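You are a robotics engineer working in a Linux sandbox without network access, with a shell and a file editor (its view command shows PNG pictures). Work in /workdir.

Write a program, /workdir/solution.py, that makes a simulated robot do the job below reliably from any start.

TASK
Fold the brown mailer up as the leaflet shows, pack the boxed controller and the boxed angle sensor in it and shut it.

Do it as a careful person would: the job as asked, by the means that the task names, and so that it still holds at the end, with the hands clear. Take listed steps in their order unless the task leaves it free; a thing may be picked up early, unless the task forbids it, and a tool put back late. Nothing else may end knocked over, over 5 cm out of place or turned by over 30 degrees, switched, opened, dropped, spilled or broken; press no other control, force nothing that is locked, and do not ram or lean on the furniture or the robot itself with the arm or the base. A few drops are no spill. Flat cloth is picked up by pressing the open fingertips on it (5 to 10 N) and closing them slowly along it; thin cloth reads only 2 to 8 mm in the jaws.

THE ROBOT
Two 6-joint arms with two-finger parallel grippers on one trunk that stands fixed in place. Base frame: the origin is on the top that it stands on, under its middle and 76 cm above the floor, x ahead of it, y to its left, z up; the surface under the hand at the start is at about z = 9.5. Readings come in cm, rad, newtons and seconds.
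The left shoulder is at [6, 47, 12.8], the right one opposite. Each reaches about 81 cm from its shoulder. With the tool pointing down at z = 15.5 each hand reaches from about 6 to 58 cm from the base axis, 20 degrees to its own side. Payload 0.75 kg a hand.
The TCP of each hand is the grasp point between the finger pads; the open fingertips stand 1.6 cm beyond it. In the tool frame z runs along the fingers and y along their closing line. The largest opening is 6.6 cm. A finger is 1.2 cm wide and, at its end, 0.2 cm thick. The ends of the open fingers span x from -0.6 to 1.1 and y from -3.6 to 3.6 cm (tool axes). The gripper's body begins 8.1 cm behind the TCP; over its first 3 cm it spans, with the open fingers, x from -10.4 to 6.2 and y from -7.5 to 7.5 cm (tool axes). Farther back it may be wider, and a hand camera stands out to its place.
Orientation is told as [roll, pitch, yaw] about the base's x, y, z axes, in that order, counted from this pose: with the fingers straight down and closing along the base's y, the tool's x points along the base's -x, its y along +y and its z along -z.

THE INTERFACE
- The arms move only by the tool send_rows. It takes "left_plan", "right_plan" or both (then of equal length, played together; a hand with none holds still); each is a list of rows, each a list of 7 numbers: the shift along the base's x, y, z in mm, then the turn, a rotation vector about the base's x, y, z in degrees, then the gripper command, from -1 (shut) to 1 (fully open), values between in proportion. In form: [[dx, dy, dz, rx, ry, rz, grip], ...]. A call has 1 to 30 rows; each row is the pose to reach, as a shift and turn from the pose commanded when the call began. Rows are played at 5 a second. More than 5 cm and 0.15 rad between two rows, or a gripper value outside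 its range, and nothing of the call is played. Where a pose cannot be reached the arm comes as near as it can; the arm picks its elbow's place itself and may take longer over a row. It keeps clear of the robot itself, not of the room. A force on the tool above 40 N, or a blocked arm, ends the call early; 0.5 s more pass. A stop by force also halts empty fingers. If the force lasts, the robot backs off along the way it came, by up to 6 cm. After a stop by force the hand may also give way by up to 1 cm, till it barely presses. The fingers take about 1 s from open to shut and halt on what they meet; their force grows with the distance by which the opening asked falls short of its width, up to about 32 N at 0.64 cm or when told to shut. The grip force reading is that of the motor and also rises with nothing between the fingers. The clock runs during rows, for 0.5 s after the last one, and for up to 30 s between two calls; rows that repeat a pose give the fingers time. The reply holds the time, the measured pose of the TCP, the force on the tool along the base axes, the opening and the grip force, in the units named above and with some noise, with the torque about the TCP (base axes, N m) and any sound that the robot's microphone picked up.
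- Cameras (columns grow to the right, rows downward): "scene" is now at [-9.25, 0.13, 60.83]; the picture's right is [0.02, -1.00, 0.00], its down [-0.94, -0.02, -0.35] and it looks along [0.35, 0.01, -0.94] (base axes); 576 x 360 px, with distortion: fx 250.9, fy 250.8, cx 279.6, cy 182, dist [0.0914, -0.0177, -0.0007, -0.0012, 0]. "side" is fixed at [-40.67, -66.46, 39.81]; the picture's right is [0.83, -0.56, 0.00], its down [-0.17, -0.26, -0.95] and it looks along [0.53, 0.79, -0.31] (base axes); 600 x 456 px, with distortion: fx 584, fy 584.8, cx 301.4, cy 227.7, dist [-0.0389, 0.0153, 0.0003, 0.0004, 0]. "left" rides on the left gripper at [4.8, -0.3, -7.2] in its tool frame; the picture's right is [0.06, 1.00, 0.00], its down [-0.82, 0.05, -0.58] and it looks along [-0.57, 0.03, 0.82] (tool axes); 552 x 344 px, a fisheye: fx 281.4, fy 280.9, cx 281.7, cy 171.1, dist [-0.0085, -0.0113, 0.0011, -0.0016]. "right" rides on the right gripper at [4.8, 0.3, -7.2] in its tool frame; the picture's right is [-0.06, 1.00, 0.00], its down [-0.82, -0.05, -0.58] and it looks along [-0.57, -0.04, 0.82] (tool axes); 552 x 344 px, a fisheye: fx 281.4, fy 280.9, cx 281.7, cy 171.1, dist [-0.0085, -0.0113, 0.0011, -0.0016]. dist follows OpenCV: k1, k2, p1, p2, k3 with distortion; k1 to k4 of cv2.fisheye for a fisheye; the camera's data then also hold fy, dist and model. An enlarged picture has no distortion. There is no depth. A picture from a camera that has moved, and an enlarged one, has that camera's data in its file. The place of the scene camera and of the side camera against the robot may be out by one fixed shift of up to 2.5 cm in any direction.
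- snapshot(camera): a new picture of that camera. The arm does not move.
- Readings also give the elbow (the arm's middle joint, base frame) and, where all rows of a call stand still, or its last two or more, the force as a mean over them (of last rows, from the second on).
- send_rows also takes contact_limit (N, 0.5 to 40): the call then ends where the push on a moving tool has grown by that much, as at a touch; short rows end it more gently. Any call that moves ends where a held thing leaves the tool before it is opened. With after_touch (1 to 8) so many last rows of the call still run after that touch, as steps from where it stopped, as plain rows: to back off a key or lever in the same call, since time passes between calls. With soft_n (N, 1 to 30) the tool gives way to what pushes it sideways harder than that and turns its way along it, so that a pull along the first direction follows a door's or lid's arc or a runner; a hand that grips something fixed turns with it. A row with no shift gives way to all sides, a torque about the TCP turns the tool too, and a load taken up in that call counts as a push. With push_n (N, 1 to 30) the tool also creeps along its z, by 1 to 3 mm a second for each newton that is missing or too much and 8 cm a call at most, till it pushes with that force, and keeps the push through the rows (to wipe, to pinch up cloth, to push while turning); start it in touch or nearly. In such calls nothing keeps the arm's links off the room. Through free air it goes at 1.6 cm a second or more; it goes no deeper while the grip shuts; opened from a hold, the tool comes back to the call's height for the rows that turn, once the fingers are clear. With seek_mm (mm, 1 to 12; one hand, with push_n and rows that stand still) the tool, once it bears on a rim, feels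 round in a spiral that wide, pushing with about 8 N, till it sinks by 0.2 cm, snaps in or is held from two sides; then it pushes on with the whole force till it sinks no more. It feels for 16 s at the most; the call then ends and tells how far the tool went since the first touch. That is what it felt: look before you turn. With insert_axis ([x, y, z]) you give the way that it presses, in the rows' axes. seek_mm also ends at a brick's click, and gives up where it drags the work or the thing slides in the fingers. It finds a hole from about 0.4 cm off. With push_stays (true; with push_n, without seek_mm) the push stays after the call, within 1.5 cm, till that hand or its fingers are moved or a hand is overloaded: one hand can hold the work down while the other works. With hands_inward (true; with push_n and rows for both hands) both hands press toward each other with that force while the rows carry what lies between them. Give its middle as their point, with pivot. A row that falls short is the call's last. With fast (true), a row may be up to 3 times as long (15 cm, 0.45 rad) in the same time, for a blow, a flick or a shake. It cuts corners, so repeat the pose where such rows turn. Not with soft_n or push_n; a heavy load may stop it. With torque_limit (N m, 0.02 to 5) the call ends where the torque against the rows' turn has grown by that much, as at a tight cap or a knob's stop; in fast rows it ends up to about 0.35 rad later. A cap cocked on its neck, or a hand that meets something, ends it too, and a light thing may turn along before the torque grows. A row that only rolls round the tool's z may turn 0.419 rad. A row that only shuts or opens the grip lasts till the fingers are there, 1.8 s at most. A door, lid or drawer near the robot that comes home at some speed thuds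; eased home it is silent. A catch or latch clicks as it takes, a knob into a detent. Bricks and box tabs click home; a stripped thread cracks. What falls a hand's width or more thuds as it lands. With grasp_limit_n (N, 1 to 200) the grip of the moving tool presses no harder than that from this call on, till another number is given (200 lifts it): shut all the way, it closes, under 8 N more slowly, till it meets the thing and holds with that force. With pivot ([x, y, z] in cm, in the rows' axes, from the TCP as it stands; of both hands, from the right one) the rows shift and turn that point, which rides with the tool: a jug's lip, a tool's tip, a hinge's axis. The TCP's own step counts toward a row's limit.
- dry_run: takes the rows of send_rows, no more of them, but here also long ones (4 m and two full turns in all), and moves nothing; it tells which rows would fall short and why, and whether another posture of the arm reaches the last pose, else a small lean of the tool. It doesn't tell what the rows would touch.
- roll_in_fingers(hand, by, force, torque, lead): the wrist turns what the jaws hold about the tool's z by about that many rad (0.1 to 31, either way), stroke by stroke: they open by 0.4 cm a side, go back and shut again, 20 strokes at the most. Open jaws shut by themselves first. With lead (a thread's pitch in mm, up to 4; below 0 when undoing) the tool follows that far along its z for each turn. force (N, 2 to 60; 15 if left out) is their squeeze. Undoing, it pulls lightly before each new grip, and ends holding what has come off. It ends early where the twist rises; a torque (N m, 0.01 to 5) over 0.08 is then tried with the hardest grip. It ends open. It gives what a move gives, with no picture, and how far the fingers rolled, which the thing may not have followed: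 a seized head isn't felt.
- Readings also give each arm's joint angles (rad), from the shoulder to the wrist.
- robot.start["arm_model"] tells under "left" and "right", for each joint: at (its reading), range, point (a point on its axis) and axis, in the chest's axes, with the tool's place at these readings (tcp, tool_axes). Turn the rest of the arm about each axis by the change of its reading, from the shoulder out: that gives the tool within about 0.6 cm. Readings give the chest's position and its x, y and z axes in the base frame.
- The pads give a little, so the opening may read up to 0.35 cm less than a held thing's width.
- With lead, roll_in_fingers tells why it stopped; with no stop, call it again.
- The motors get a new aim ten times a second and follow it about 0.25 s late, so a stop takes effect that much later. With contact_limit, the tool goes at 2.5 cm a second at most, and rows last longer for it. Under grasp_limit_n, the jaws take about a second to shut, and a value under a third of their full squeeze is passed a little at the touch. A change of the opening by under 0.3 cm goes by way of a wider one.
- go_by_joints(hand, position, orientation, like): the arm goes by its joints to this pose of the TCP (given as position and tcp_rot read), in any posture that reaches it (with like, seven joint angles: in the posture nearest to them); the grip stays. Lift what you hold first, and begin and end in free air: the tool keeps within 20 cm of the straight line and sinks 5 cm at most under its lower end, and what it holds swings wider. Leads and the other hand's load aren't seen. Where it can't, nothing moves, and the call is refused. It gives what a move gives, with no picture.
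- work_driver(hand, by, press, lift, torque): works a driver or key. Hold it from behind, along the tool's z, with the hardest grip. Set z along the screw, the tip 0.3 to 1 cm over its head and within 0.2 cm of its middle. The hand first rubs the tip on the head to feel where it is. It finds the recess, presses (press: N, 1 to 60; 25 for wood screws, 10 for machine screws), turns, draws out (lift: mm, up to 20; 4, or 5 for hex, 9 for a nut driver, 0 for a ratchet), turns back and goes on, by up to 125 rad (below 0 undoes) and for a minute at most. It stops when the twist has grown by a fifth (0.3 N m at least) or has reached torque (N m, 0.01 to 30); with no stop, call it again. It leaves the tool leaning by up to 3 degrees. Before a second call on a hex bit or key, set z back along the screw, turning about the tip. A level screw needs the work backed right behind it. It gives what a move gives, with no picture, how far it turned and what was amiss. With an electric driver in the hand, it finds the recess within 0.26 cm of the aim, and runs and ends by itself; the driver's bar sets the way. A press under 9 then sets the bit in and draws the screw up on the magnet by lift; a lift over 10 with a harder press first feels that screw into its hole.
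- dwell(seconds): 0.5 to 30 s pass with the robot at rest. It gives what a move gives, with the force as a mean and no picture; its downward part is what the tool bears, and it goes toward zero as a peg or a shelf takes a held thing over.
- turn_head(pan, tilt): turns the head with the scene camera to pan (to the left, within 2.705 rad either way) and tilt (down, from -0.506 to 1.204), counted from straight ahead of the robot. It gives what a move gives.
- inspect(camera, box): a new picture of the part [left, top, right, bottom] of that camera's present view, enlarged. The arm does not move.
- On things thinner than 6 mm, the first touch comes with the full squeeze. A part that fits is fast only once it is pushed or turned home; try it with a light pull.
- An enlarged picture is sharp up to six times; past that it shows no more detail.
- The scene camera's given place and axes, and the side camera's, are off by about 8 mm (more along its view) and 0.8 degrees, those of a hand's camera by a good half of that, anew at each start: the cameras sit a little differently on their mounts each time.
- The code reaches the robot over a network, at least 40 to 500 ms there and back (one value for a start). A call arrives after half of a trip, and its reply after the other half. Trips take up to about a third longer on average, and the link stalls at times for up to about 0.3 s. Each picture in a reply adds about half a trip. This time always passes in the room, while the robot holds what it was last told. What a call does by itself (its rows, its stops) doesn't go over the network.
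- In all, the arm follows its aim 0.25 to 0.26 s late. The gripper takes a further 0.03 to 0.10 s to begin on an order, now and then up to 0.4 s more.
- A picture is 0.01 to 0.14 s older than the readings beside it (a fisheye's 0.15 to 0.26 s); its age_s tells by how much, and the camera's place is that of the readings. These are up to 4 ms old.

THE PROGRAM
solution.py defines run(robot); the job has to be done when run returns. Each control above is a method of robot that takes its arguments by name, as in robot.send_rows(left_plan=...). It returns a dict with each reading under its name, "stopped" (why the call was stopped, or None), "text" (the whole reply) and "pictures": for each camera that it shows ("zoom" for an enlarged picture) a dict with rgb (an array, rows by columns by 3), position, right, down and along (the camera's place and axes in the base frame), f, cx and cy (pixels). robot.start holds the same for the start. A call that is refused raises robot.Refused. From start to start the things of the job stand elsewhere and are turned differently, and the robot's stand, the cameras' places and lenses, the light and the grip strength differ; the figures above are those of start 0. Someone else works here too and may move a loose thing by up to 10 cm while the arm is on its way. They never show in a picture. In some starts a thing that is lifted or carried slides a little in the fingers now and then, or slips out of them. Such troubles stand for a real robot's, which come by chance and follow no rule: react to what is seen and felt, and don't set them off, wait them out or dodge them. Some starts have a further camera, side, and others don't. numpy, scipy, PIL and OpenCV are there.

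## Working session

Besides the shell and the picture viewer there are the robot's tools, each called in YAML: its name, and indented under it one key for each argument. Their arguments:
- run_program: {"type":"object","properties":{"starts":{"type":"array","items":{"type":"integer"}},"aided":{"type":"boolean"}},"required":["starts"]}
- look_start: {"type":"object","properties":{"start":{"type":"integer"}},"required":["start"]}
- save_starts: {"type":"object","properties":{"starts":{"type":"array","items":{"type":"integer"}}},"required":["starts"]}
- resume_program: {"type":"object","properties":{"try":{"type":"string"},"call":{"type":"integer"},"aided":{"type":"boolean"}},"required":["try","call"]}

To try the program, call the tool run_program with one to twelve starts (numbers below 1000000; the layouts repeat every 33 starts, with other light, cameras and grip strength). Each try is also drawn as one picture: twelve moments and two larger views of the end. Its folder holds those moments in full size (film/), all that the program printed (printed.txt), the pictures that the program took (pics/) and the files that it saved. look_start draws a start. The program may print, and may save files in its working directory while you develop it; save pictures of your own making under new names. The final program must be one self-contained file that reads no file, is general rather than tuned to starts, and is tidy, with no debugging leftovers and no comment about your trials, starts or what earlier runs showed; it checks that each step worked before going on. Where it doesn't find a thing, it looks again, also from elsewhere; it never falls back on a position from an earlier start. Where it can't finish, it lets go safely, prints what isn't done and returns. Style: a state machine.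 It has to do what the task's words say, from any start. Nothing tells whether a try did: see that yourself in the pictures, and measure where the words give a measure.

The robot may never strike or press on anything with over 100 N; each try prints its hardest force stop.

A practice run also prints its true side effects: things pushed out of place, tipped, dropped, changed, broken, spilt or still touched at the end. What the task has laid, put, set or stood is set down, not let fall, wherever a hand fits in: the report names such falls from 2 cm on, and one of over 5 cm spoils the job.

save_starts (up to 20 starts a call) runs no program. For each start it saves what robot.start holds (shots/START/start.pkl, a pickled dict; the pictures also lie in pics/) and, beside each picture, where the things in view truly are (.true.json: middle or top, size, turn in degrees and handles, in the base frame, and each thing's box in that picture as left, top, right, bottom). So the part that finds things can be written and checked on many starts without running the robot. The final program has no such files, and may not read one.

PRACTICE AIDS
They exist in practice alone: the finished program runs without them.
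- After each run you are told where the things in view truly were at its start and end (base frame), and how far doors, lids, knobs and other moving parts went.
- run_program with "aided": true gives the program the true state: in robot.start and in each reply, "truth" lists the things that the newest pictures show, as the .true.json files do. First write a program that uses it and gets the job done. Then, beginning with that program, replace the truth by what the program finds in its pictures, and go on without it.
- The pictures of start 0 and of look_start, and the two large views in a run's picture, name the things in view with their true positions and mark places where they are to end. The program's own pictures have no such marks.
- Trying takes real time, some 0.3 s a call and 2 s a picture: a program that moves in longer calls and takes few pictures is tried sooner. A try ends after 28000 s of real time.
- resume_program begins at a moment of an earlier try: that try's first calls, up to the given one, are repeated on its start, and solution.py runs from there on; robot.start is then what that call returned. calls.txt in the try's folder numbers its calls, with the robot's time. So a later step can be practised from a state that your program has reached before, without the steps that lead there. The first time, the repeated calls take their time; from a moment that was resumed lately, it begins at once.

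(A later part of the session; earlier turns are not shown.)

```bash
cd /workdir; cat src/e_job.py; cat src/z_run.py
```

```text
# ---------------------------------------------------------------- the job

HIGH = 24.0
SHUT = -0.7
PARKED = {'left': Pose(vec(19, 31, HIGH), tool_axes(-Z, -Y), OPEN), 'right': Pose(vec(14, -10, 22), tool_axes(-Z, X), OPEN)}
SURVEY = {'left': ((0, 0, -90), (-10, 35, 180), (-20, 35, 60), (0, 0, 0)), 'right': ((90, 10, 90), (100, 35, 0), (80, 35, 170))}


class Job:
    """The states of the job. Each is a method that does one step, checks it and gives the name of the next state."""

    def __init__(self, robot):
        self.robot = robot
        self.hands = Hands(robot)
        self.eyes = Eyes(robot, self.hands)
        self.mailer = None
        self.edge = None
        self.hold = None
        self.side = None

    def look(self, **how):
        self.mailer = self.eyes.look(self.mailer, **how)
        return self.mailer

    def rise(self, hand):
        self.hands.move(speed=3.5, **{hand: self.above(hand, self.hands[hand].aim)})

    def above(self, hand, pose):
        """The pose lifted clear of the mailer, and straightened or drawn toward the shoulder if the arm needs that."""
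        pose = pose.at_height(max(pose.tip[2], HIGH if hand == 'left' else 14))
        if hand == 'left':
            pose = pose.shifted(max(0, 17 - pose.tip[1], 17 - pose.back(12).tip[1]) * Y)
        for _ in range(40):
            joints = self.hands[hand].joints_for(pose)
            if np.linalg.norm(pose.back(21.6).tip - SHOULDER[hand]) > 58.5:
                pose = pose.shifted(0.5 * SIDES[hand] * -Y)
            elif joints is None or joints[4] > JOINT_HIGH[4] - 0.08:
                pose = pose.turned(turn(2 * unit(np.cross(Z, pose.axes[:, 2]))), pose.tip)
        return pose

    def within_reach(self, hand, pose):
        """The pose, leant about its tip toward the shoulder as far as the arm needs that."""
        for _ in range(30):
            wrist = pose.back(21.6).tip - SHOULDER[hand]
            if np.linalg.norm(wrist) > 59.3:
                pose = pose.turned(turn(unit(np.cross(pose.axes[:, 2], wrist))), pose.tip)
        return pose

    def park(self, hand):
        self.approach(hand, PARKED[hand])

    def wake(self):
        for hand in HANDS:
            self.hands.reset(hand)
        self.hands.move(speed=3.5, **{hand: self.hands[hand].aim.shifted(-7 * X + Z) for hand in HANDS})
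        self.hands.travel(**PARKED)
        self.hands.take(self.robot.turn_head(pan=0.15, tilt=1.2))
        return 'survey'

    def survey(self):
        """Finds the flat blank, and uses it as the target by which to calibrate the cameras and the arms."""
        eyes = self.eyes
        eyes.scene_fix = (np.zeros(3), np.zeros(3))
        wide = eyes.wide()
        blank = search(Mailer((9, 19), -90), wide, 15, 180)
        close = eyes.close(np.array([blank.at(u, v) for u, v in ((22, 6), (22, -6), (-22, 6), (-22, -6), (0, 28), (0, -13))]))
        placed, _, agree, share = eyes.place_camera(blank, close, blank.origin, [np.zeros(3)])
        if share < 0.7 or agree < 150:
            raise Failed('the flat blank is not to be found')
        shots, shifts, middle = [], {hand: [] for hand in HANDS}, blank.at(0, 4) * [1, 1, 0]
        for hand in HANDS:
            for toward, tilt, bulk in SURVEY[hand]:
                self.hands.travel(**{hand: self.viewpoint(hand, middle, tool_axes(slant(toward, tilt), level(bulk)))})
                arm, given = self.hands[hand], eyes.snapshot(hand)
                shift = mount_shift(given, *forward(hand, arm.joints))
                shifts[hand] += [] if shift is None else [shift]
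                pose = arm.pose
                guess = eyes.mounted(hand, given, arm.joints, arm.zero, eyes.mount[hand])
                seen, covariance, agree, share = eyes.place_camera(blank, guess, pose.tip, [a * pose.axes[:, 2] for a in (0, -6, 6)])
                if share > 0.7 and agree > 70:
                    weight = np.linalg.cholesky(np.linalg.inv(covariance + np.diag([0.06] * 3 + [0.25] * 3) ** 2)).T
                    shots.append((hand, arm.joints, given, seen, pose.tip, weight))
            self.park(hand)
        if min(sum(shot[0] == hand for shot in shots) for hand in HANDS) < 2:
            raise Failed('the hands did not get a good view of the blank')
        self.mailer = before = eyes.solve(blank, (close, placed), shots, shifts)
        if np.linalg.norm(self.look().origin - before.origin) > 0.4:
            raise Failed('the blank was moved meanwhile')
        self.edge = table_edge(eyes.wide())
        return 'bring_to_edge'

    def viewpoint(self, hand, target, axes):
        """A pose within reach from which the hand's camera looks at the target, or as near to it as may be."""
        sight = axes @ unit(vec(-0.45, 0, 0.9))
        tip = target + 13 * sight / sight[2]
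        tip[:2] = np.clip(tip[:2], (-8, 14), (22, 28)) if hand == 'left' else np.clip(tip[:2], (12, -5), (17, 14))
        pose = Pose(tip, axes, OPEN)
        while np.linalg.norm(pose.back(21.6).tip - SHOULDER[hand]) > 57:
            pose = pose.shifted(-Y)
        return pose

    # ---- holding the mailer

    def approach(self, hand, pose):
        """Goes over the mailer to a pose beside or above it."""
        self.rise(hand)
        route = self.hands.swing(hand, self.above(hand, pose))
        self.hands.move(speed=5, hold=1, fast=True, **{hand: [self.above(hand, step) for step in route]})

    def wall_pose(self, hand, mailer, name, along, bulk, lean=0, depth=3.0):
        """The pose that holds a standing wall from above, `along` its top from the middle."""
        axes, _ = mailer.frames()[name]
        if name == 'front wall':
            tip, down, run = mailer.on(name, along, -HALF_DEPTH - WALL + depth), axes[:, 1], axes[:, 0]
        else:
            s = SIDES[name.split()[0]]
            tip, down, run = mailer.on(name, s * (SIDE_HINGE + WALL - depth), along, 0.28), -s * axes[:, 0], axes[:, 1]
        return Pose(tip, tool_axes(cos(lean) * down + sin(lean) * run, bulk * run), SHUT)

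    def take_hold(self, hand, name, along, bulk, lean=0):
        def pose():
            return self.wall_pose(hand, self.mailer, name, along, bulk, lean)

        self.approach(hand, pose().back(6).opened(3.6))
        self.look()
        self.hands.move(**{hand: [pose().back(6).opened(3.6), pose().opened(3.6)]})
        self.hands.move(hold=2, free=False, **{hand: pose()})
        self.note_hold(hand, name)

    def note_hold(self, hand, name):
        SHOW('hold', hand)
        if self.hands[hand].width < 0.07:
            raise Failed(f'the {hand} hand has not got the {name}')
        axes, origin = self.mailer.frames()[name]
        pose = self.hands[hand].pose
        self.hands.holder = hand
        self.hold = (hand, name, Pose((pose.tip - origin) @ axes, axes.T @ pose.axes, SHUT))

    def holding(self, mailer):
        """Where the holding hand must be for the mailer to lie like this."""
        _, name, local = self.hold
        axes, origin = mailer.frames()[name]
        return Pose(origin + axes @ local.tip, axes @ local.axes, SHUT)

    def carry(self, path, speed=2.0):
        self.hands.move(speed=speed, free=False, **{self.hold[0]: [self.holding(mailer) for mailer in path]})
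        self.mailer = path[-1]

    def slide(self, *stations):
        """Slides the held mailer through stations (x, y, yaw, fold of the front wall), turning as the yaws count."""
        def lying(station, lift):
            return self.mailer.placed(*station[:3], lift).folded({'front wall': station[3]})

        first = stations[0][2]
        path, here = [], vec(*self.mailer.origin[:2], first + wrap(self.mailer.yaw - first), self.mailer.fold['front wall'])
        for station in stations:
            station = np.r_[station, here[len(station):]]
            count = int(abs(station - here)[2:].max() / 5) + 1
            path += [lying(here + (station - here) * k / count, 0.15) for k in range(count + 1)]
            here = station
        self.carry(path + [lying(here, 0)])

    def let_go(self):
        hand = self.hold[0]
        pose = self.holding(self.mailer.placed(*self.mailer.origin[:2], self.mailer.yaw))
        self.hands.holder = None
        clear = self.within_reach(hand, pose.opened(4.4).back(5.5))
        self.hands.move(free=False, **{hand: [pose, pose.opened(0.6), pose.opened(1.6), pose.opened(4.4), clear]})
        self.hold = None
        self.rise(hand)

    def press(self, hand, pose, depth):
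        """Comes down on card that lies on the table until the arm gives by about that much."""
        arm = self.hands[hand]
        self.hands.move(**{hand: pose.shifted(1.2 * Z)})
        for _ in range(4):
            self.hands.move(speed=0.5, free=False, hold=1, **{hand: pose.shifted(-depth * Z)})
            SHOW('press', hand)
            if arm.pose.tip[2] - arm.aim.tip[2] > 0.55 * depth:
                return
            pose = pose.shifted(-0.15 * Z)
        raise Failed(f'the {hand} hand felt nothing under it')

    # ---- front and back wall

    def front_grip(self):
        return -3.0 if self.mailer.yaw > -90 else 3.0

    def way_to_edge(self):
        return vec(self.edge, 20, CARD / 2) - self.mailer.at(self.front_grip(), -6.4)

    def bring_to_edge(self):
        """Drags the blank under a fingertip until its front wall juts over the table's edge."""
        way = self.way_to_edge()
        if abs(way[0]) < 1.2 * abs(sin(self.mailer.yaw)) and abs(way[1]) < 3:
            return 'fold_front'
        axes = tool_axes(-Z, -Y)
        self.approach('left', Pose(self.mailer.at(0, 3.5, 0.1), axes, SHUT))
        self.look()
        self.press('left', Pose(self.mailer.at(0, 3.5, 0.1), axes, SHUT), 0.25)
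        way = self.way_to_edge()
        end = self.hands['left'].aim.shifted(way + 0.5 * unit(way))
        self.hands.move(speed=1.2, free=False, hold=1, left=end)
        SHOW('dragged', 'left')
        self.mailer = self.mailer.placed(*(self.mailer.origin + way)[:2], self.mailer.yaw)
        self.hands.move(free=False, left=end.shifted(-0.5 * unit(way) + 2 * Z))
        self.rise('left')
        self.look()
        return 'bring_to_edge'

    def fold_front(self):
        """Takes the overhanging front wall, creases it well past upright and swings the lid end over the edge."""
        u = self.front_grip()

        def grip():
            return self.wall_pose('left', self.mailer.folded({'front wall': 45}), 'front wall', u, 1)

        def beside(v):
            return Pose(self.mailer.at(u, v, 0.2), grip().axes, OPEN)

        self.approach('left', beside(-10.8))
        self.look()
        if abs(self.way_to_edge()[0]) > 1.8:
            return 'bring_to_edge'
        self.hands.move(left=[beside(-10.8).shifted(6 * Z), beside(-10.8)])
        self.hands.move(speed=1, free=False, hold=3, left=[beside(-7.1), grip().opened(0.8), grip()])
        self.mailer = self.mailer.folded({'front wall': 45})
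        self.note_hold('left', 'front wall')
        flat = self.mailer.placed(*self.mailer.origin[:2], self.mailer.yaw, 0.6)
        self.carry([flat.folded({'front wall': angle}) for angle in range(45, 91, 5)])
        self.look(loose={'front wall': 4}, held=True)
        self.note_hold('left', 'front wall')
        self.slide((3, 19.5, -90), (3, 19.5, -90, 141), (3, 19.5, -90, 100), (3, 19.5, 30), (min(9.5, self.edge + 22), 22.5, 90, 72))
        self.let_go()
        self.look(loose={'front wall': 15})
        return 'fold_back'

    def fold_back(self):
        """The right hand pins a side flap while the left one swings lid and back wall over and lets them return."""
        def pin():
            return Pose(self.mailer.at(-16.5, 1.5, 0.2), tool_axes(slant(145, 38), level(55)), SHUT)

        def under(angle):
            ahead = self.mailer.yaw - 90
            tip = self.mailer.folded({'back wall': angle}).on('tuck flap', -4, 24, -0.5)
            return Pose(tip, tool_axes(slant(ahead, np.interp(angle, (70, 145), (45, 5))), level(ahead)), SHUT)

        self.approach('left', under(0).shifted(self.mailer.along(0, 4.5)))
        self.approach('right', pin())
        self.look()
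        self.press('right', pin(), 0.8)
        outside = under(0).shifted(self.mailer.along(0, 4.5))
        self.hands.move(speed=3.5, left=[outside.shifted(4 * Z), outside.shifted(-3.7 * Z)])
        self.hands.move(speed=1.8, free=False, hold=1, left=[under(angle) for angle in np.r_[-11:160:5]])
        SHOW('back over')
        self.hands.move(speed=2.2, free=False, left=[under(angle) for angle in np.r_[150:59:-5]] + [under(60).back(4)])
        self.hands.move(free=False, right=pin().back(4))
        self.park('right')
        self.rise('left')
        self.mailer = self.mailer.folded({'back wall': 73})
        self.look(loose={'back wall': 15, 'lid': 6, 'tuck flap': 4})
        return 'turn_to_left_side'

    # ---- the side walls

    def turn_to_left_side(self):
        self.take_hold('left', 'front wall', 3, -1)
        rest = self.mailer.fold['front wall']
        self.slide((7.5, 18, 40, 95), (7.5, 15.5, -8), (7.5, 15.5, -8, 84))
        self.let_go()
        self.mailer = self.mailer.folded({'front wall': rest})
        self.side = 'left'
        return 'hold_for_side'

    def hold_for_side(self):
        self.park('left')
        if self.side == 'left':
            self.take_hold('right', 'front wall', 4, 1, -4)
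        else:
            self.take_hold('right', 'left outer wall', -1.5, -1, -8)
        if self.side == 'left':
            self.slide((*self.mailer.origin[:2], self.mailer.yaw, 82))
        self.hands.move(speed=0.5, free=False, right=self.hands['right'].aim.shifted(-1.1 * Z))
        SHOW('bear', 'right')
        self.look(loose={'front wall': 5})
        return 'fold_ears'

    def ear_pose(self, wall, angle):
        """The open hand astride an ear, with the outer fingertip on it."""
        s, k = SIDES[self.side], 1 if wall == 'back' else -1
        name = f'{self.side} {wall} ear'
        tip = self.mailer.folded({name: angle}).on(name, s * (EAR_HINGE + 3.1), k * (HALF_DEPTH + 1.2), -0.35)
        swing = np.interp(angle, (50, 130), (0, 20)) if wall == 'back' else 0
        axes = tool_axes(slant(heading(self.mailer.along(-s * cos(swing), sin(swing))), 54), Z)
        return Pose(tip + 1.8 * k * s * axes[:, 1], axes, 3.6)

    def fold_ears(self):
        away = self.mailer.along(SIDES[self.side] * 6, 0, 2)
        for wall in ('front', 'back'):
            start = self.ear_pose(wall, -35)
            if wall == 'front':
                self.approach('left', start.shifted(away))
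            self.hands.move(speed=3, left=[start.shifted(away), start])
            self.hands.move(speed=0.8, free=False, hold=1, left=[self.ear_pose(wall, angle) for angle in np.r_[-15:151:15]])
            SHOW('ear')
            self.hands.move(speed=1.2, free=False, left=[self.ear_pose(wall, angle) for angle in np.r_[130:49:-20]]
                            + [self.ear_pose(wall, 50).shifted(away)])
            self.mailer = self.mailer.folded({f'{self.side} {wall} ear': 72})
            self.look(loose={f'{self.side} {wall} ear': 20, f'{wall} wall': 5}, hands=['left'])
        return 'raise_side'

    def across(self, inner, outer):
        """The pose with its two fingertips at these points (u, w) of the side in hand."""
        s = SIDES[self.side]
        inner, outer = self.mailer.at(s * inner[0], 0, inner[1]), self.mailer.at(s * outer[0], 0, outer[1])
        fingers = np.cross(inner - outer, self.mailer.along(0, s))
        return Pose((inner + outer) / 2, tool_axes(fingers * -np.sign(fingers[2]), self.mailer.along(0, -1)), np.linalg.norm(inner - outer))

    def raise_side(self):
        """Lifts the mailer a little to get a finger under the side flap, and swings that flap upright."""
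        def scoop(u, w):
            return self.across((u - OPEN * cos(45), w + OPEN * sin(45)), (u, w))

        def arc(angle):
            return scoop(SIDE_HINGE + 11 * cos(angle) + 0.1 * sin(angle), 11 * sin(angle) - 0.1 * cos(angle))

        down = self.hands['right'].aim
        self.hands.move(speed=3.5, left=[scoop(25, 7), scoop(25, 0.9)])
        self.hands.move(speed=1, free=False, right=down.shifted(5 * Z))
        self.hands.move(speed=1.5, free=False, left=[scoop(19.3, 0.9), scoop(19.1, 2.2)])
        self.hands.move(speed=1, free=False, right=self.holding(self.mailer).shifted(-1.2 * Z))
        self.hands.move(speed=1.5, free=False, left=[arc(angle) for angle in np.r_[15:96:8]])
        SHOW('up')
        self.hands.move(speed=2, free=False, left=[arc(angle) for angle in np.r_[85:34:-10]] + [arc(35).back(5)])
        self.mailer = self.mailer.folded({f'{self.side} outer wall': 47})
        self.look(loose={f'{self.side} outer wall': 20}, hands=['left'])
        return 'roll_side'

    def roll_side(self):
        """One finger rolls the flap over the ears, the other backs the outer wall, and a squeeze locks the tab."""
        side, s = self.side, SIDES[self.side]

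        def finger(outer, top, inner):
            fold = {f'{side} outer wall': outer, f'{side} wall top': top, f'{side} inner wall': inner}
            local = (self.mailer.folded(fold).on(f'{side} inner wall', s * 18.4, 0, -0.2) - self.mailer.origin) @ self.mailer.axes
            return vec(s * local[0], local[2])

        def push(outer, top, inner, tilt, opening):
            point = finger(outer, top, inner)
            return self.across(point, point + opening * vec(cos(tilt), -sin(tilt)))

        def straddle(inner, height):
            return self.across(finger(90, 90, inner), (SIDE_HINGE + 0.15, height))

        if side == 'left':
            hinge = self.mailer.at(0, -HALF_DEPTH)
            upright = turn((self.mailer.fold['front wall'] - 90) * self.mailer.along(1, 0))
            self.hands.move(speed=0.5, free=False, right=self.hands['right'].aim.turned(upright, hinge - 1.1 * Z))
            self.mailer = self.mailer.folded({'front wall': 90})
            self.look()
        start = push(25, 0, 0, 45, 0.3)
        self.hands.move(left=[start.shifted(self.mailer.along(s * 5, 0, 1.5)), start])
        path = [push(angle, 0, 0, 45, 0.3) for angle in (40, 55, 70, 82)]
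        path += [push(92, 5, 5, 45, 1.5), push(92, 30, 6, 45, 3), push(92, 55, 7, 42, 4.5), push(92, 80, 8, 36, 5.6)]
        path += [straddle(10, 3.2), straddle(25, 3.2), straddle(40, 3.2), straddle(55, 3.1), straddle(70, 2.9), straddle(82, 2.8)]
        self.hands.heard = ''
        self.hands.move(speed=1, free=False, left=path)
        SHOW('rolled')
        self.mailer = self.mailer.folded({f'{side} {part}': 90 for part in ('outer wall', 'wall top', 'inner wall', 'front ear', 'back ear')})
        self.hands.move(speed=1, free=False, hold=3, left=self.wall_pose('left', self.mailer, f'{side} outer wall', 0, -1, depth=3.5))
        SHOW('squeezed')
        self.let_go()
        self.park('right')
        self.note_hold('left', f'{side} outer wall')
        self.look(loose={'front wall': 10, 'back wall': 10}, held=True)
        return 'turn_to_right_side' if side == 'left' else 'turn_to_pack'

    def turn_to_right_side(self):
        self.slide((8, 17, 0), (8, 17, 100), (9.5, 14, 145))
        self.let_go()
        self.side = 'right'
        return 'hold_for_side'

    def turn_to_pack(self):
        self.slide((10, 16, 130), (12, 12, 0))
        self.let_go()
        return 'done'


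def run(robot):
    job, state = Job(robot), 'wake'
    while state != 'done':
        state = getattr(job, state)()
```

```bash
cd /workdir; cat src/d_eyes.py; cat dev/devtail.py; cat dev/build.py; cat /tmp/x1.py
```

```text
# ---------------------------------------------------------------- seeing and calibrating

JOINT_SPREAD = np.radians([1.6, 0.9, 0.9, 2.5, 2.0, 2.5])


class Eyes:
    """Takes pictures, corrects their cameras' places, and finds the mailer in them."""

    def __init__(self, robot, hands):
        self.robot, self.hands = robot, hands
        self.scene = None
        self.scene_fix = (np.zeros(3), np.zeros(3))
        self.mount = {hand: np.zeros(6) for hand in HANDS}

    def snapshot(self, camera):
        return View(self.robot.snapshot(camera=camera)['pictures'][camera])

    def wide(self):
        self.scene = self.snapshot('scene')
        return self.scene.moved(*self.scene_fix)

    def close(self, points):
        """An enlarged part of the scene camera's view that holds these points."""
        pixels = self.scene.moved(*self.scene_fix).project(points)
        low, high = np.maximum(pixels.min(0) - 14, 0), np.minimum(pixels.max(0) + 14, self.scene.size)
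        box = [int(v) for v in (*low, *high)]
        return View(self.robot.inspect(camera='scene', box=box)['pictures']['zoom']).moved(*self.scene_fix)

    def mounted(self, hand, view, joints, zero, mount):
        (tcp, axes), (true_tcp, true_axes) = forward(hand, joints), forward(hand, joints + zero)
        view = view.moved(axes @ mount[:3], axes @ mount[3:])
        return view.moved(true_tcp - tcp, turn_vector(true_axes @ axes.T), tcp)

    def from_hand(self, hand):
        arm = self.hands[hand]
        return self.mounted(hand, self.snapshot(hand), arm.joints, arm.zero, self.mount[hand])

    def place_camera(self, mailer, view, pivot, starts):
        """Where a camera must be to see the flat blank as it does: the view, its covariance, and the agreement."""
        results = []
        for start in starts:
            first = view.moved(np.zeros(3), start, pivot)
            x, covariance, agree, share = fit(lambda x: (mailer, [first.moved(x[:3], x[3:], pivot)]),
                                              [1.2] * 3 + [4] * 3, (3, 2.2, 1.5, 1, 0.6, 0.4, 0.3))
            results.append((first.moved(x[:3], x[3:], pivot), covariance, agree, share))
        return max(results, key=lambda result: result[2])

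    def solve(self, mailer, scene, shots, shifts):
        """Finds each arm's joint zeros and each camera's true place from pictures of the blank lying still."""
        given_scene, placed_scene = scene

        def unpack(x):
            return x[:3] * [1, 1, 0], x[2] * Z, {hand: x[3 + 12 * i:15 + 12 * i] for i, hand in enumerate(HANDS)}

        def difference(a, b, pivot):
            rotation = a.axes @ b.axes.T
            return np.r_[a.position + rotation @ (pivot - b.position) - pivot, turn_vector(rotation)]

        def misfit(x):
            shift, spin, arms = unpack(x)
            terms = [difference(placed_scene.moved(shift, spin, mailer.origin), given_scene, given_scene.position)
                     / [1.2, 1.2, 1.2, 0.8, 0.8, 0.8]]
            for hand, own in arms.items():
                known = len(shifts[hand]) > 0
                terms += [own[:6] / JOINT_SPREAD, own[9:] / 0.45,
                          (own[6:9] - np.median(shifts[hand], 0)) / 0.07 if known else own[6:9] / 0.4]
            for hand, joints, given, placed, pivot, weight in shots:
                expected = self.mounted(hand, given, joints, arms[hand][:6], arms[hand][6:])
                terms.append(weight @ difference(placed.moved(shift, spin, mailer.origin), expected, pivot))
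                terms.append((forward(hand, joints + arms[hand][:6])[0] - forward(hand, joints)[0]) / 0.8)
            return np.concatenate(terms)

        result = least_squares(misfit, np.zeros(27), loss='soft_l1', f_scale=2, x_scale='jac')
        shift, spin, arms = unpack(result.x)
        for hand, own in arms.items():
            self.hands[hand].calibrate(own[:6])
            self.mount[hand] = own[6:]
        fix = difference(placed_scene.moved(shift, spin, mailer.origin), given_scene, given_scene.position)
        self.scene_fix = (fix[:3], fix[3:])
        return Mailer(mailer.origin + shift, mailer.yaw + spin[2])

    def refine(self, mailer, views, loose, held):
        names = [name for name in mailer.fold if name in loose or 'top' not in name]

        def build(x):
            trial = copy.copy(mailer)
            trial.origin, trial.axes = mailer.origin + x[:3], turn(x[3:6]) @ mailer.axes
            trial.fold = {**mailer.fold, **{name: mailer.fold[name] + d for name, d in zip(names, x[6:])}}
            return trial, views

        spread = [1.5, 1.5, 0.4 if held else 0.02, *[3 if held else 0.1] * 2, 8] + [loose.get(name, 1.5) for name in names]
        x, covariance, agree, share = fit(build, spread, (2.2, 1.6, 1.0, 0.6, 0.4, 0.3))
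        found = build(x)[0]
        return found, agree, share

    def look(self, mailer, loose=None, hands=(), held=False):
        """The mailer as it now is, given how it was expected; `loose` tells by how much which folds may be off."""
        loose = loose or {}
        if not held:
            mailer = Mailer(mailer.origin, mailer.yaw).folded(mailer.fold)
        views = [self.from_hand(hand) for hand in hands]
        for attempt in range(2):
            frames = stacked_frames(mailer)
            close = self.close(apply(frames[0][EDGE_PANEL], EDGE_POINT) + frames[1][EDGE_PANEL])
            found, agree, share = self.refine(mailer, views + [close], loose, held)
            if share > 0.6 and agree > 40:
                return found
            mailer = search(mailer, self.wide(), 14, 50)
        raise Failed('the mailer is not to be made out in the pictures')



# ======== development harness (not part of the final program)
import pickle, glob, os, time, traceback
np.set_printoptions(precision=2, suppress=True, linewidth=170)
class Tap:
    def __init__(s, r): s.r = r; s.start = r.start; s.Refused = r.Refused; s.t = r.start['time_s']; s.truth = {}; s.n = 0; s.f = open('log.txt', 'w'); s.note(r.start)
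    def note(s, rep):
        s.t = rep.get('time_s', s.t)
        if rep.get('truth') and rep.get('pictures'): s.truth.update({t['name']: dict(t, t=s.n) for t in rep['truth'] if 'boxed' in t['name'] or 'mailer' in t['name']})
        ex = [l for l in rep.get('text', '').split('\n') if l and not l.startswith(('left_', 'right_', 'time_s', 'chest', 'head', 'left joints', 'right joints', 'stops so'))]
        if ex and 'left_position' in rep: s.say('TEXT', ex)
    def say(s, *a): print('%.0f #%d' % (s.t, s.n), *a, file=s.f, flush=True)
    def __getattr__(s, k):
        def f(**a):
            s.n += 1; rep = getattr(s.r, k)(**a); s.note(rep); return rep
        return f
def short(n): return ''.join(w[0] for w in n.split()).upper() + ('i' if 'wing' in n else '')
def compare(tap, m, tag, since=0):
    T = {k: v for k, v in tap.truth.items() if v['t'] > since}; t = T.get('brown mailer')
    o = 'at %s yaw %.1f' % (m.origin, m.yaw) + (' err %s %.1f tilt %s' % (m.origin - t['centre'], wrap(m.yaw - t['yaw']), t['tilt']) if t else '')
    for n, a in m.fold.items():
        b = T.get('brown mailer ' + n, {}).get('now')
        if abs(a) > 4 or (b is not None and abs(b) > 4): o += ' %s %.0f' % (short(n), a) + ('' if b is None else '/%.0f' % b)
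    tap.say(tag, o)
def run(robot):
    tap = Tap(robot); job, state = Job(tap), 'wake'; S = {}; t0 = time.time(); G = globals(); os.makedirs('looks', exist_ok=True)
    def pack(): return copy.deepcopy((state, tap.n, {k: v for k, v in job.__dict__.items() if k not in ('robot', 'hands', 'eyes')}, job.hands.arms, {k: v for k, v in job.eyes.__dict__.items() if k not in ('robot', 'hands') and not callable(v)}))
    class P(pickle.Pickler):
        def reducer_override(s, o): return (dict, ([('__c', type(o).__name__), ('d', {k: v for k, v in o.__dict__.items() if k != 'layers'})],)) if type(o).__name__ in ('Mailer', 'Arm', 'Pose', 'View') else NotImplemented
    def thaw(o):
        if isinstance(o, dict) and '__c' in o: x = object.__new__(G[o['__c']]); x.__dict__.update(thaw(o['d'])); return x
        return {k: thaw(v) for k, v in o.items()} if isinstance(o, dict) else type(o)(thaw(v) for v in o) if isinstance(o, (list, tuple)) else o
    if tap.t > 0.2:
        S = pickle.load(open(RESUME(robot) if callable(RESUME) else '/workdir/runs/%s/state.pkl' % RESUME, 'rb')); k = min(S, key=lambda k: abs(k - tap.t)); S = {a: thaw(b) for a, b in S.items() if a <= k}
        state, tap.n, a, arms, e = copy.deepcopy(S[k]); job.__dict__.update(a); job.hands.arms.update(arms); job.hands.holder = job.hold and job.hold[0]; job.eyes.__dict__.update(e); state = STATE or state
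        tap.say('resumed', k, state)
    G['SAY'] = tap.say
    def show(tag, *hs):
        for h in hs or HANDS:
            a = job.hands[h]; tap.say(' ', tag, h[0], 'tip', a.pose.tip, 'err', a.pose.tip - a.aim.tip, 'rot', turn_vector(a.pose.axes @ a.aim.axes.T), 'F', a.force, 'w', a.width)
    G['SHOW'] = show
    refine = job.eyes.refine
    def refined(m, views, *a, **k):
        r = refine(m, views, *a, **k); compare(tap, r[0], '  look %d %.2f' % r[1:3], tap.n - len(views) - 1)
        P(open('looks/%03d.pkl' % tap.n, 'wb')).dump(dict(prior=m, views=views, args=a, found=r[0], truth={k: v for k, v in tap.truth.items() if v['t'] >= tap.n - len(views)})); return r
    job.eyes.refine = refined
    try:
        while state != 'done' and (state != STOP):
            S[tap.t] = pack(); tap.say('STATE', state)
            if hasattr(type(robot), 'keep'): robot.keep(tap.t, state)
            state = job.step(state) if hasattr(job, 'step') else getattr(job, state)()
        S[tap.t] = pack(); tap.say('END', state, 'cpu %.0f' % (time.time() - t0))
        if hasattr(type(robot), 'keep'): robot.keep(tap.t, state)
    except Exception:
        tb = traceback.format_exc().splitlines(); m = 'EXC %s | %s' % (tb[-1], ' > '.join(l.split('line ')[1].replace(', in ', ':') for l in tb if l.startswith('  File'))); tap.say(m); hasattr(type(robot), 'keep') or print(m)
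    finally:
        P(open('state.pkl', 'wb')).dump(S); tap.f.close()
def PEEK(job, tag, *cams):
    tap = job.robot; n = tap.n
    for c in cams or ('scene',): tap.snapshot(camera=c)
    T = {k: v for k, v in tap.truth.items() if v['t'] > n}; t = T.get('brown mailer')
    tap.say('  PEEK', tag, t and (t['centre'], t['yaw'], t['tilt']), ' '.join('%s %.0f' % (short(k[13:]), v['now']) for k, v in T.items() if 'now' in v and abs(v['now']) > 3))
"""build.py [final] [STOP=state] [RESUME=run] [STATE=state] [OUT=path] [X=extra file]"""
import sys,glob
def build(final=False,STOP=None,RESUME=None,STATE=None,OUT='/workdir/solution.py',X=None):
    s='\n'.join(open(f).read() for f in sorted(glob.glob('/workdir/src/*.py')))
    if final: s=''.join(l for l in s.splitlines(True) if not l.strip().startswith(('SAY(','SHOW(')))
    else: s+=open('/workdir/dev/devtail.py').read()+'STOP=%r; RESUME=%r; STATE=%r\n'%(STOP,RESUME,STATE)+(open(X).read() if X else '')
    open(OUT,'w').write(s)
if __name__=='__main__': build('final' in sys.argv,**dict(a.split('=') for a in sys.argv[1:] if '=' in a))
def fold_back(self):
    def pin():
        return Pose(self.mailer.at(-16.5, 1.5, 0.2), tool_axes(slant(145, 38), level(55)), SHUT)
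    def under(angle, v=24):
        ahead = self.mailer.yaw - 90
        tip = self.mailer.folded({'back wall': angle}).on('back wall', -2, v, -0.4)
        return Pose(tip, tool_axes(slant(ahead, np.interp(angle, (125, 170), (45, 35))), level(ahead)), SHUT)
    self.approach('left', under(0).shifted(self.mailer.along(0, 4.5)))
    self.approach('right', pin())
    self.look()
    self.press('right', pin(), 0.8)
    outside = under(0).shifted(self.mailer.along(0, 4.5))
    self.hands.move(speed=3.5, left=[outside.shifted(4 * Z), outside.shifted(-3.7 * Z)])
    self.hands.move(speed=1.8, free=False, hold=1, left=[under(a, np.interp(a, (60, 110, 125), (24, 16, 10.2))) for a in np.r_[-11:131:5]])
    PEEK(self, 130)
    for a in (140, 150, 160, 170, 180, 190, 200):
        self.hands.move(speed=0.5, free=False, hold=1, left=under(a, 10.2)); SHOW(a, 'left'); PEEK(self, a, 'scene', 'left')
        if self.hands['left'].force[2] > 24: break
    back = [under(a, np.interp(a, (110, 125), (16, 10.2))) for a in np.r_[160:65:-10]] + [under(70, 16).back(3)]
    self.hands.move(speed=1.5, free=False, left=back); PEEK(self, 'released')
    self.robot.dwell(seconds=10); PEEK(self, '10 s')
    self.hands.move(speed=1.5, free=False, left=back[::-1] + [under(a, 10.2)]); SHOW(a, 'left'); PEEK(self, 'again')
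    self.robot.dwell(seconds=25); PEEK(self, 'held')
    self.hands.move(speed=1.5, free=False, left=back); PEEK(self, 'released')
    return 'done'
Job.fold_back = fold_back
```

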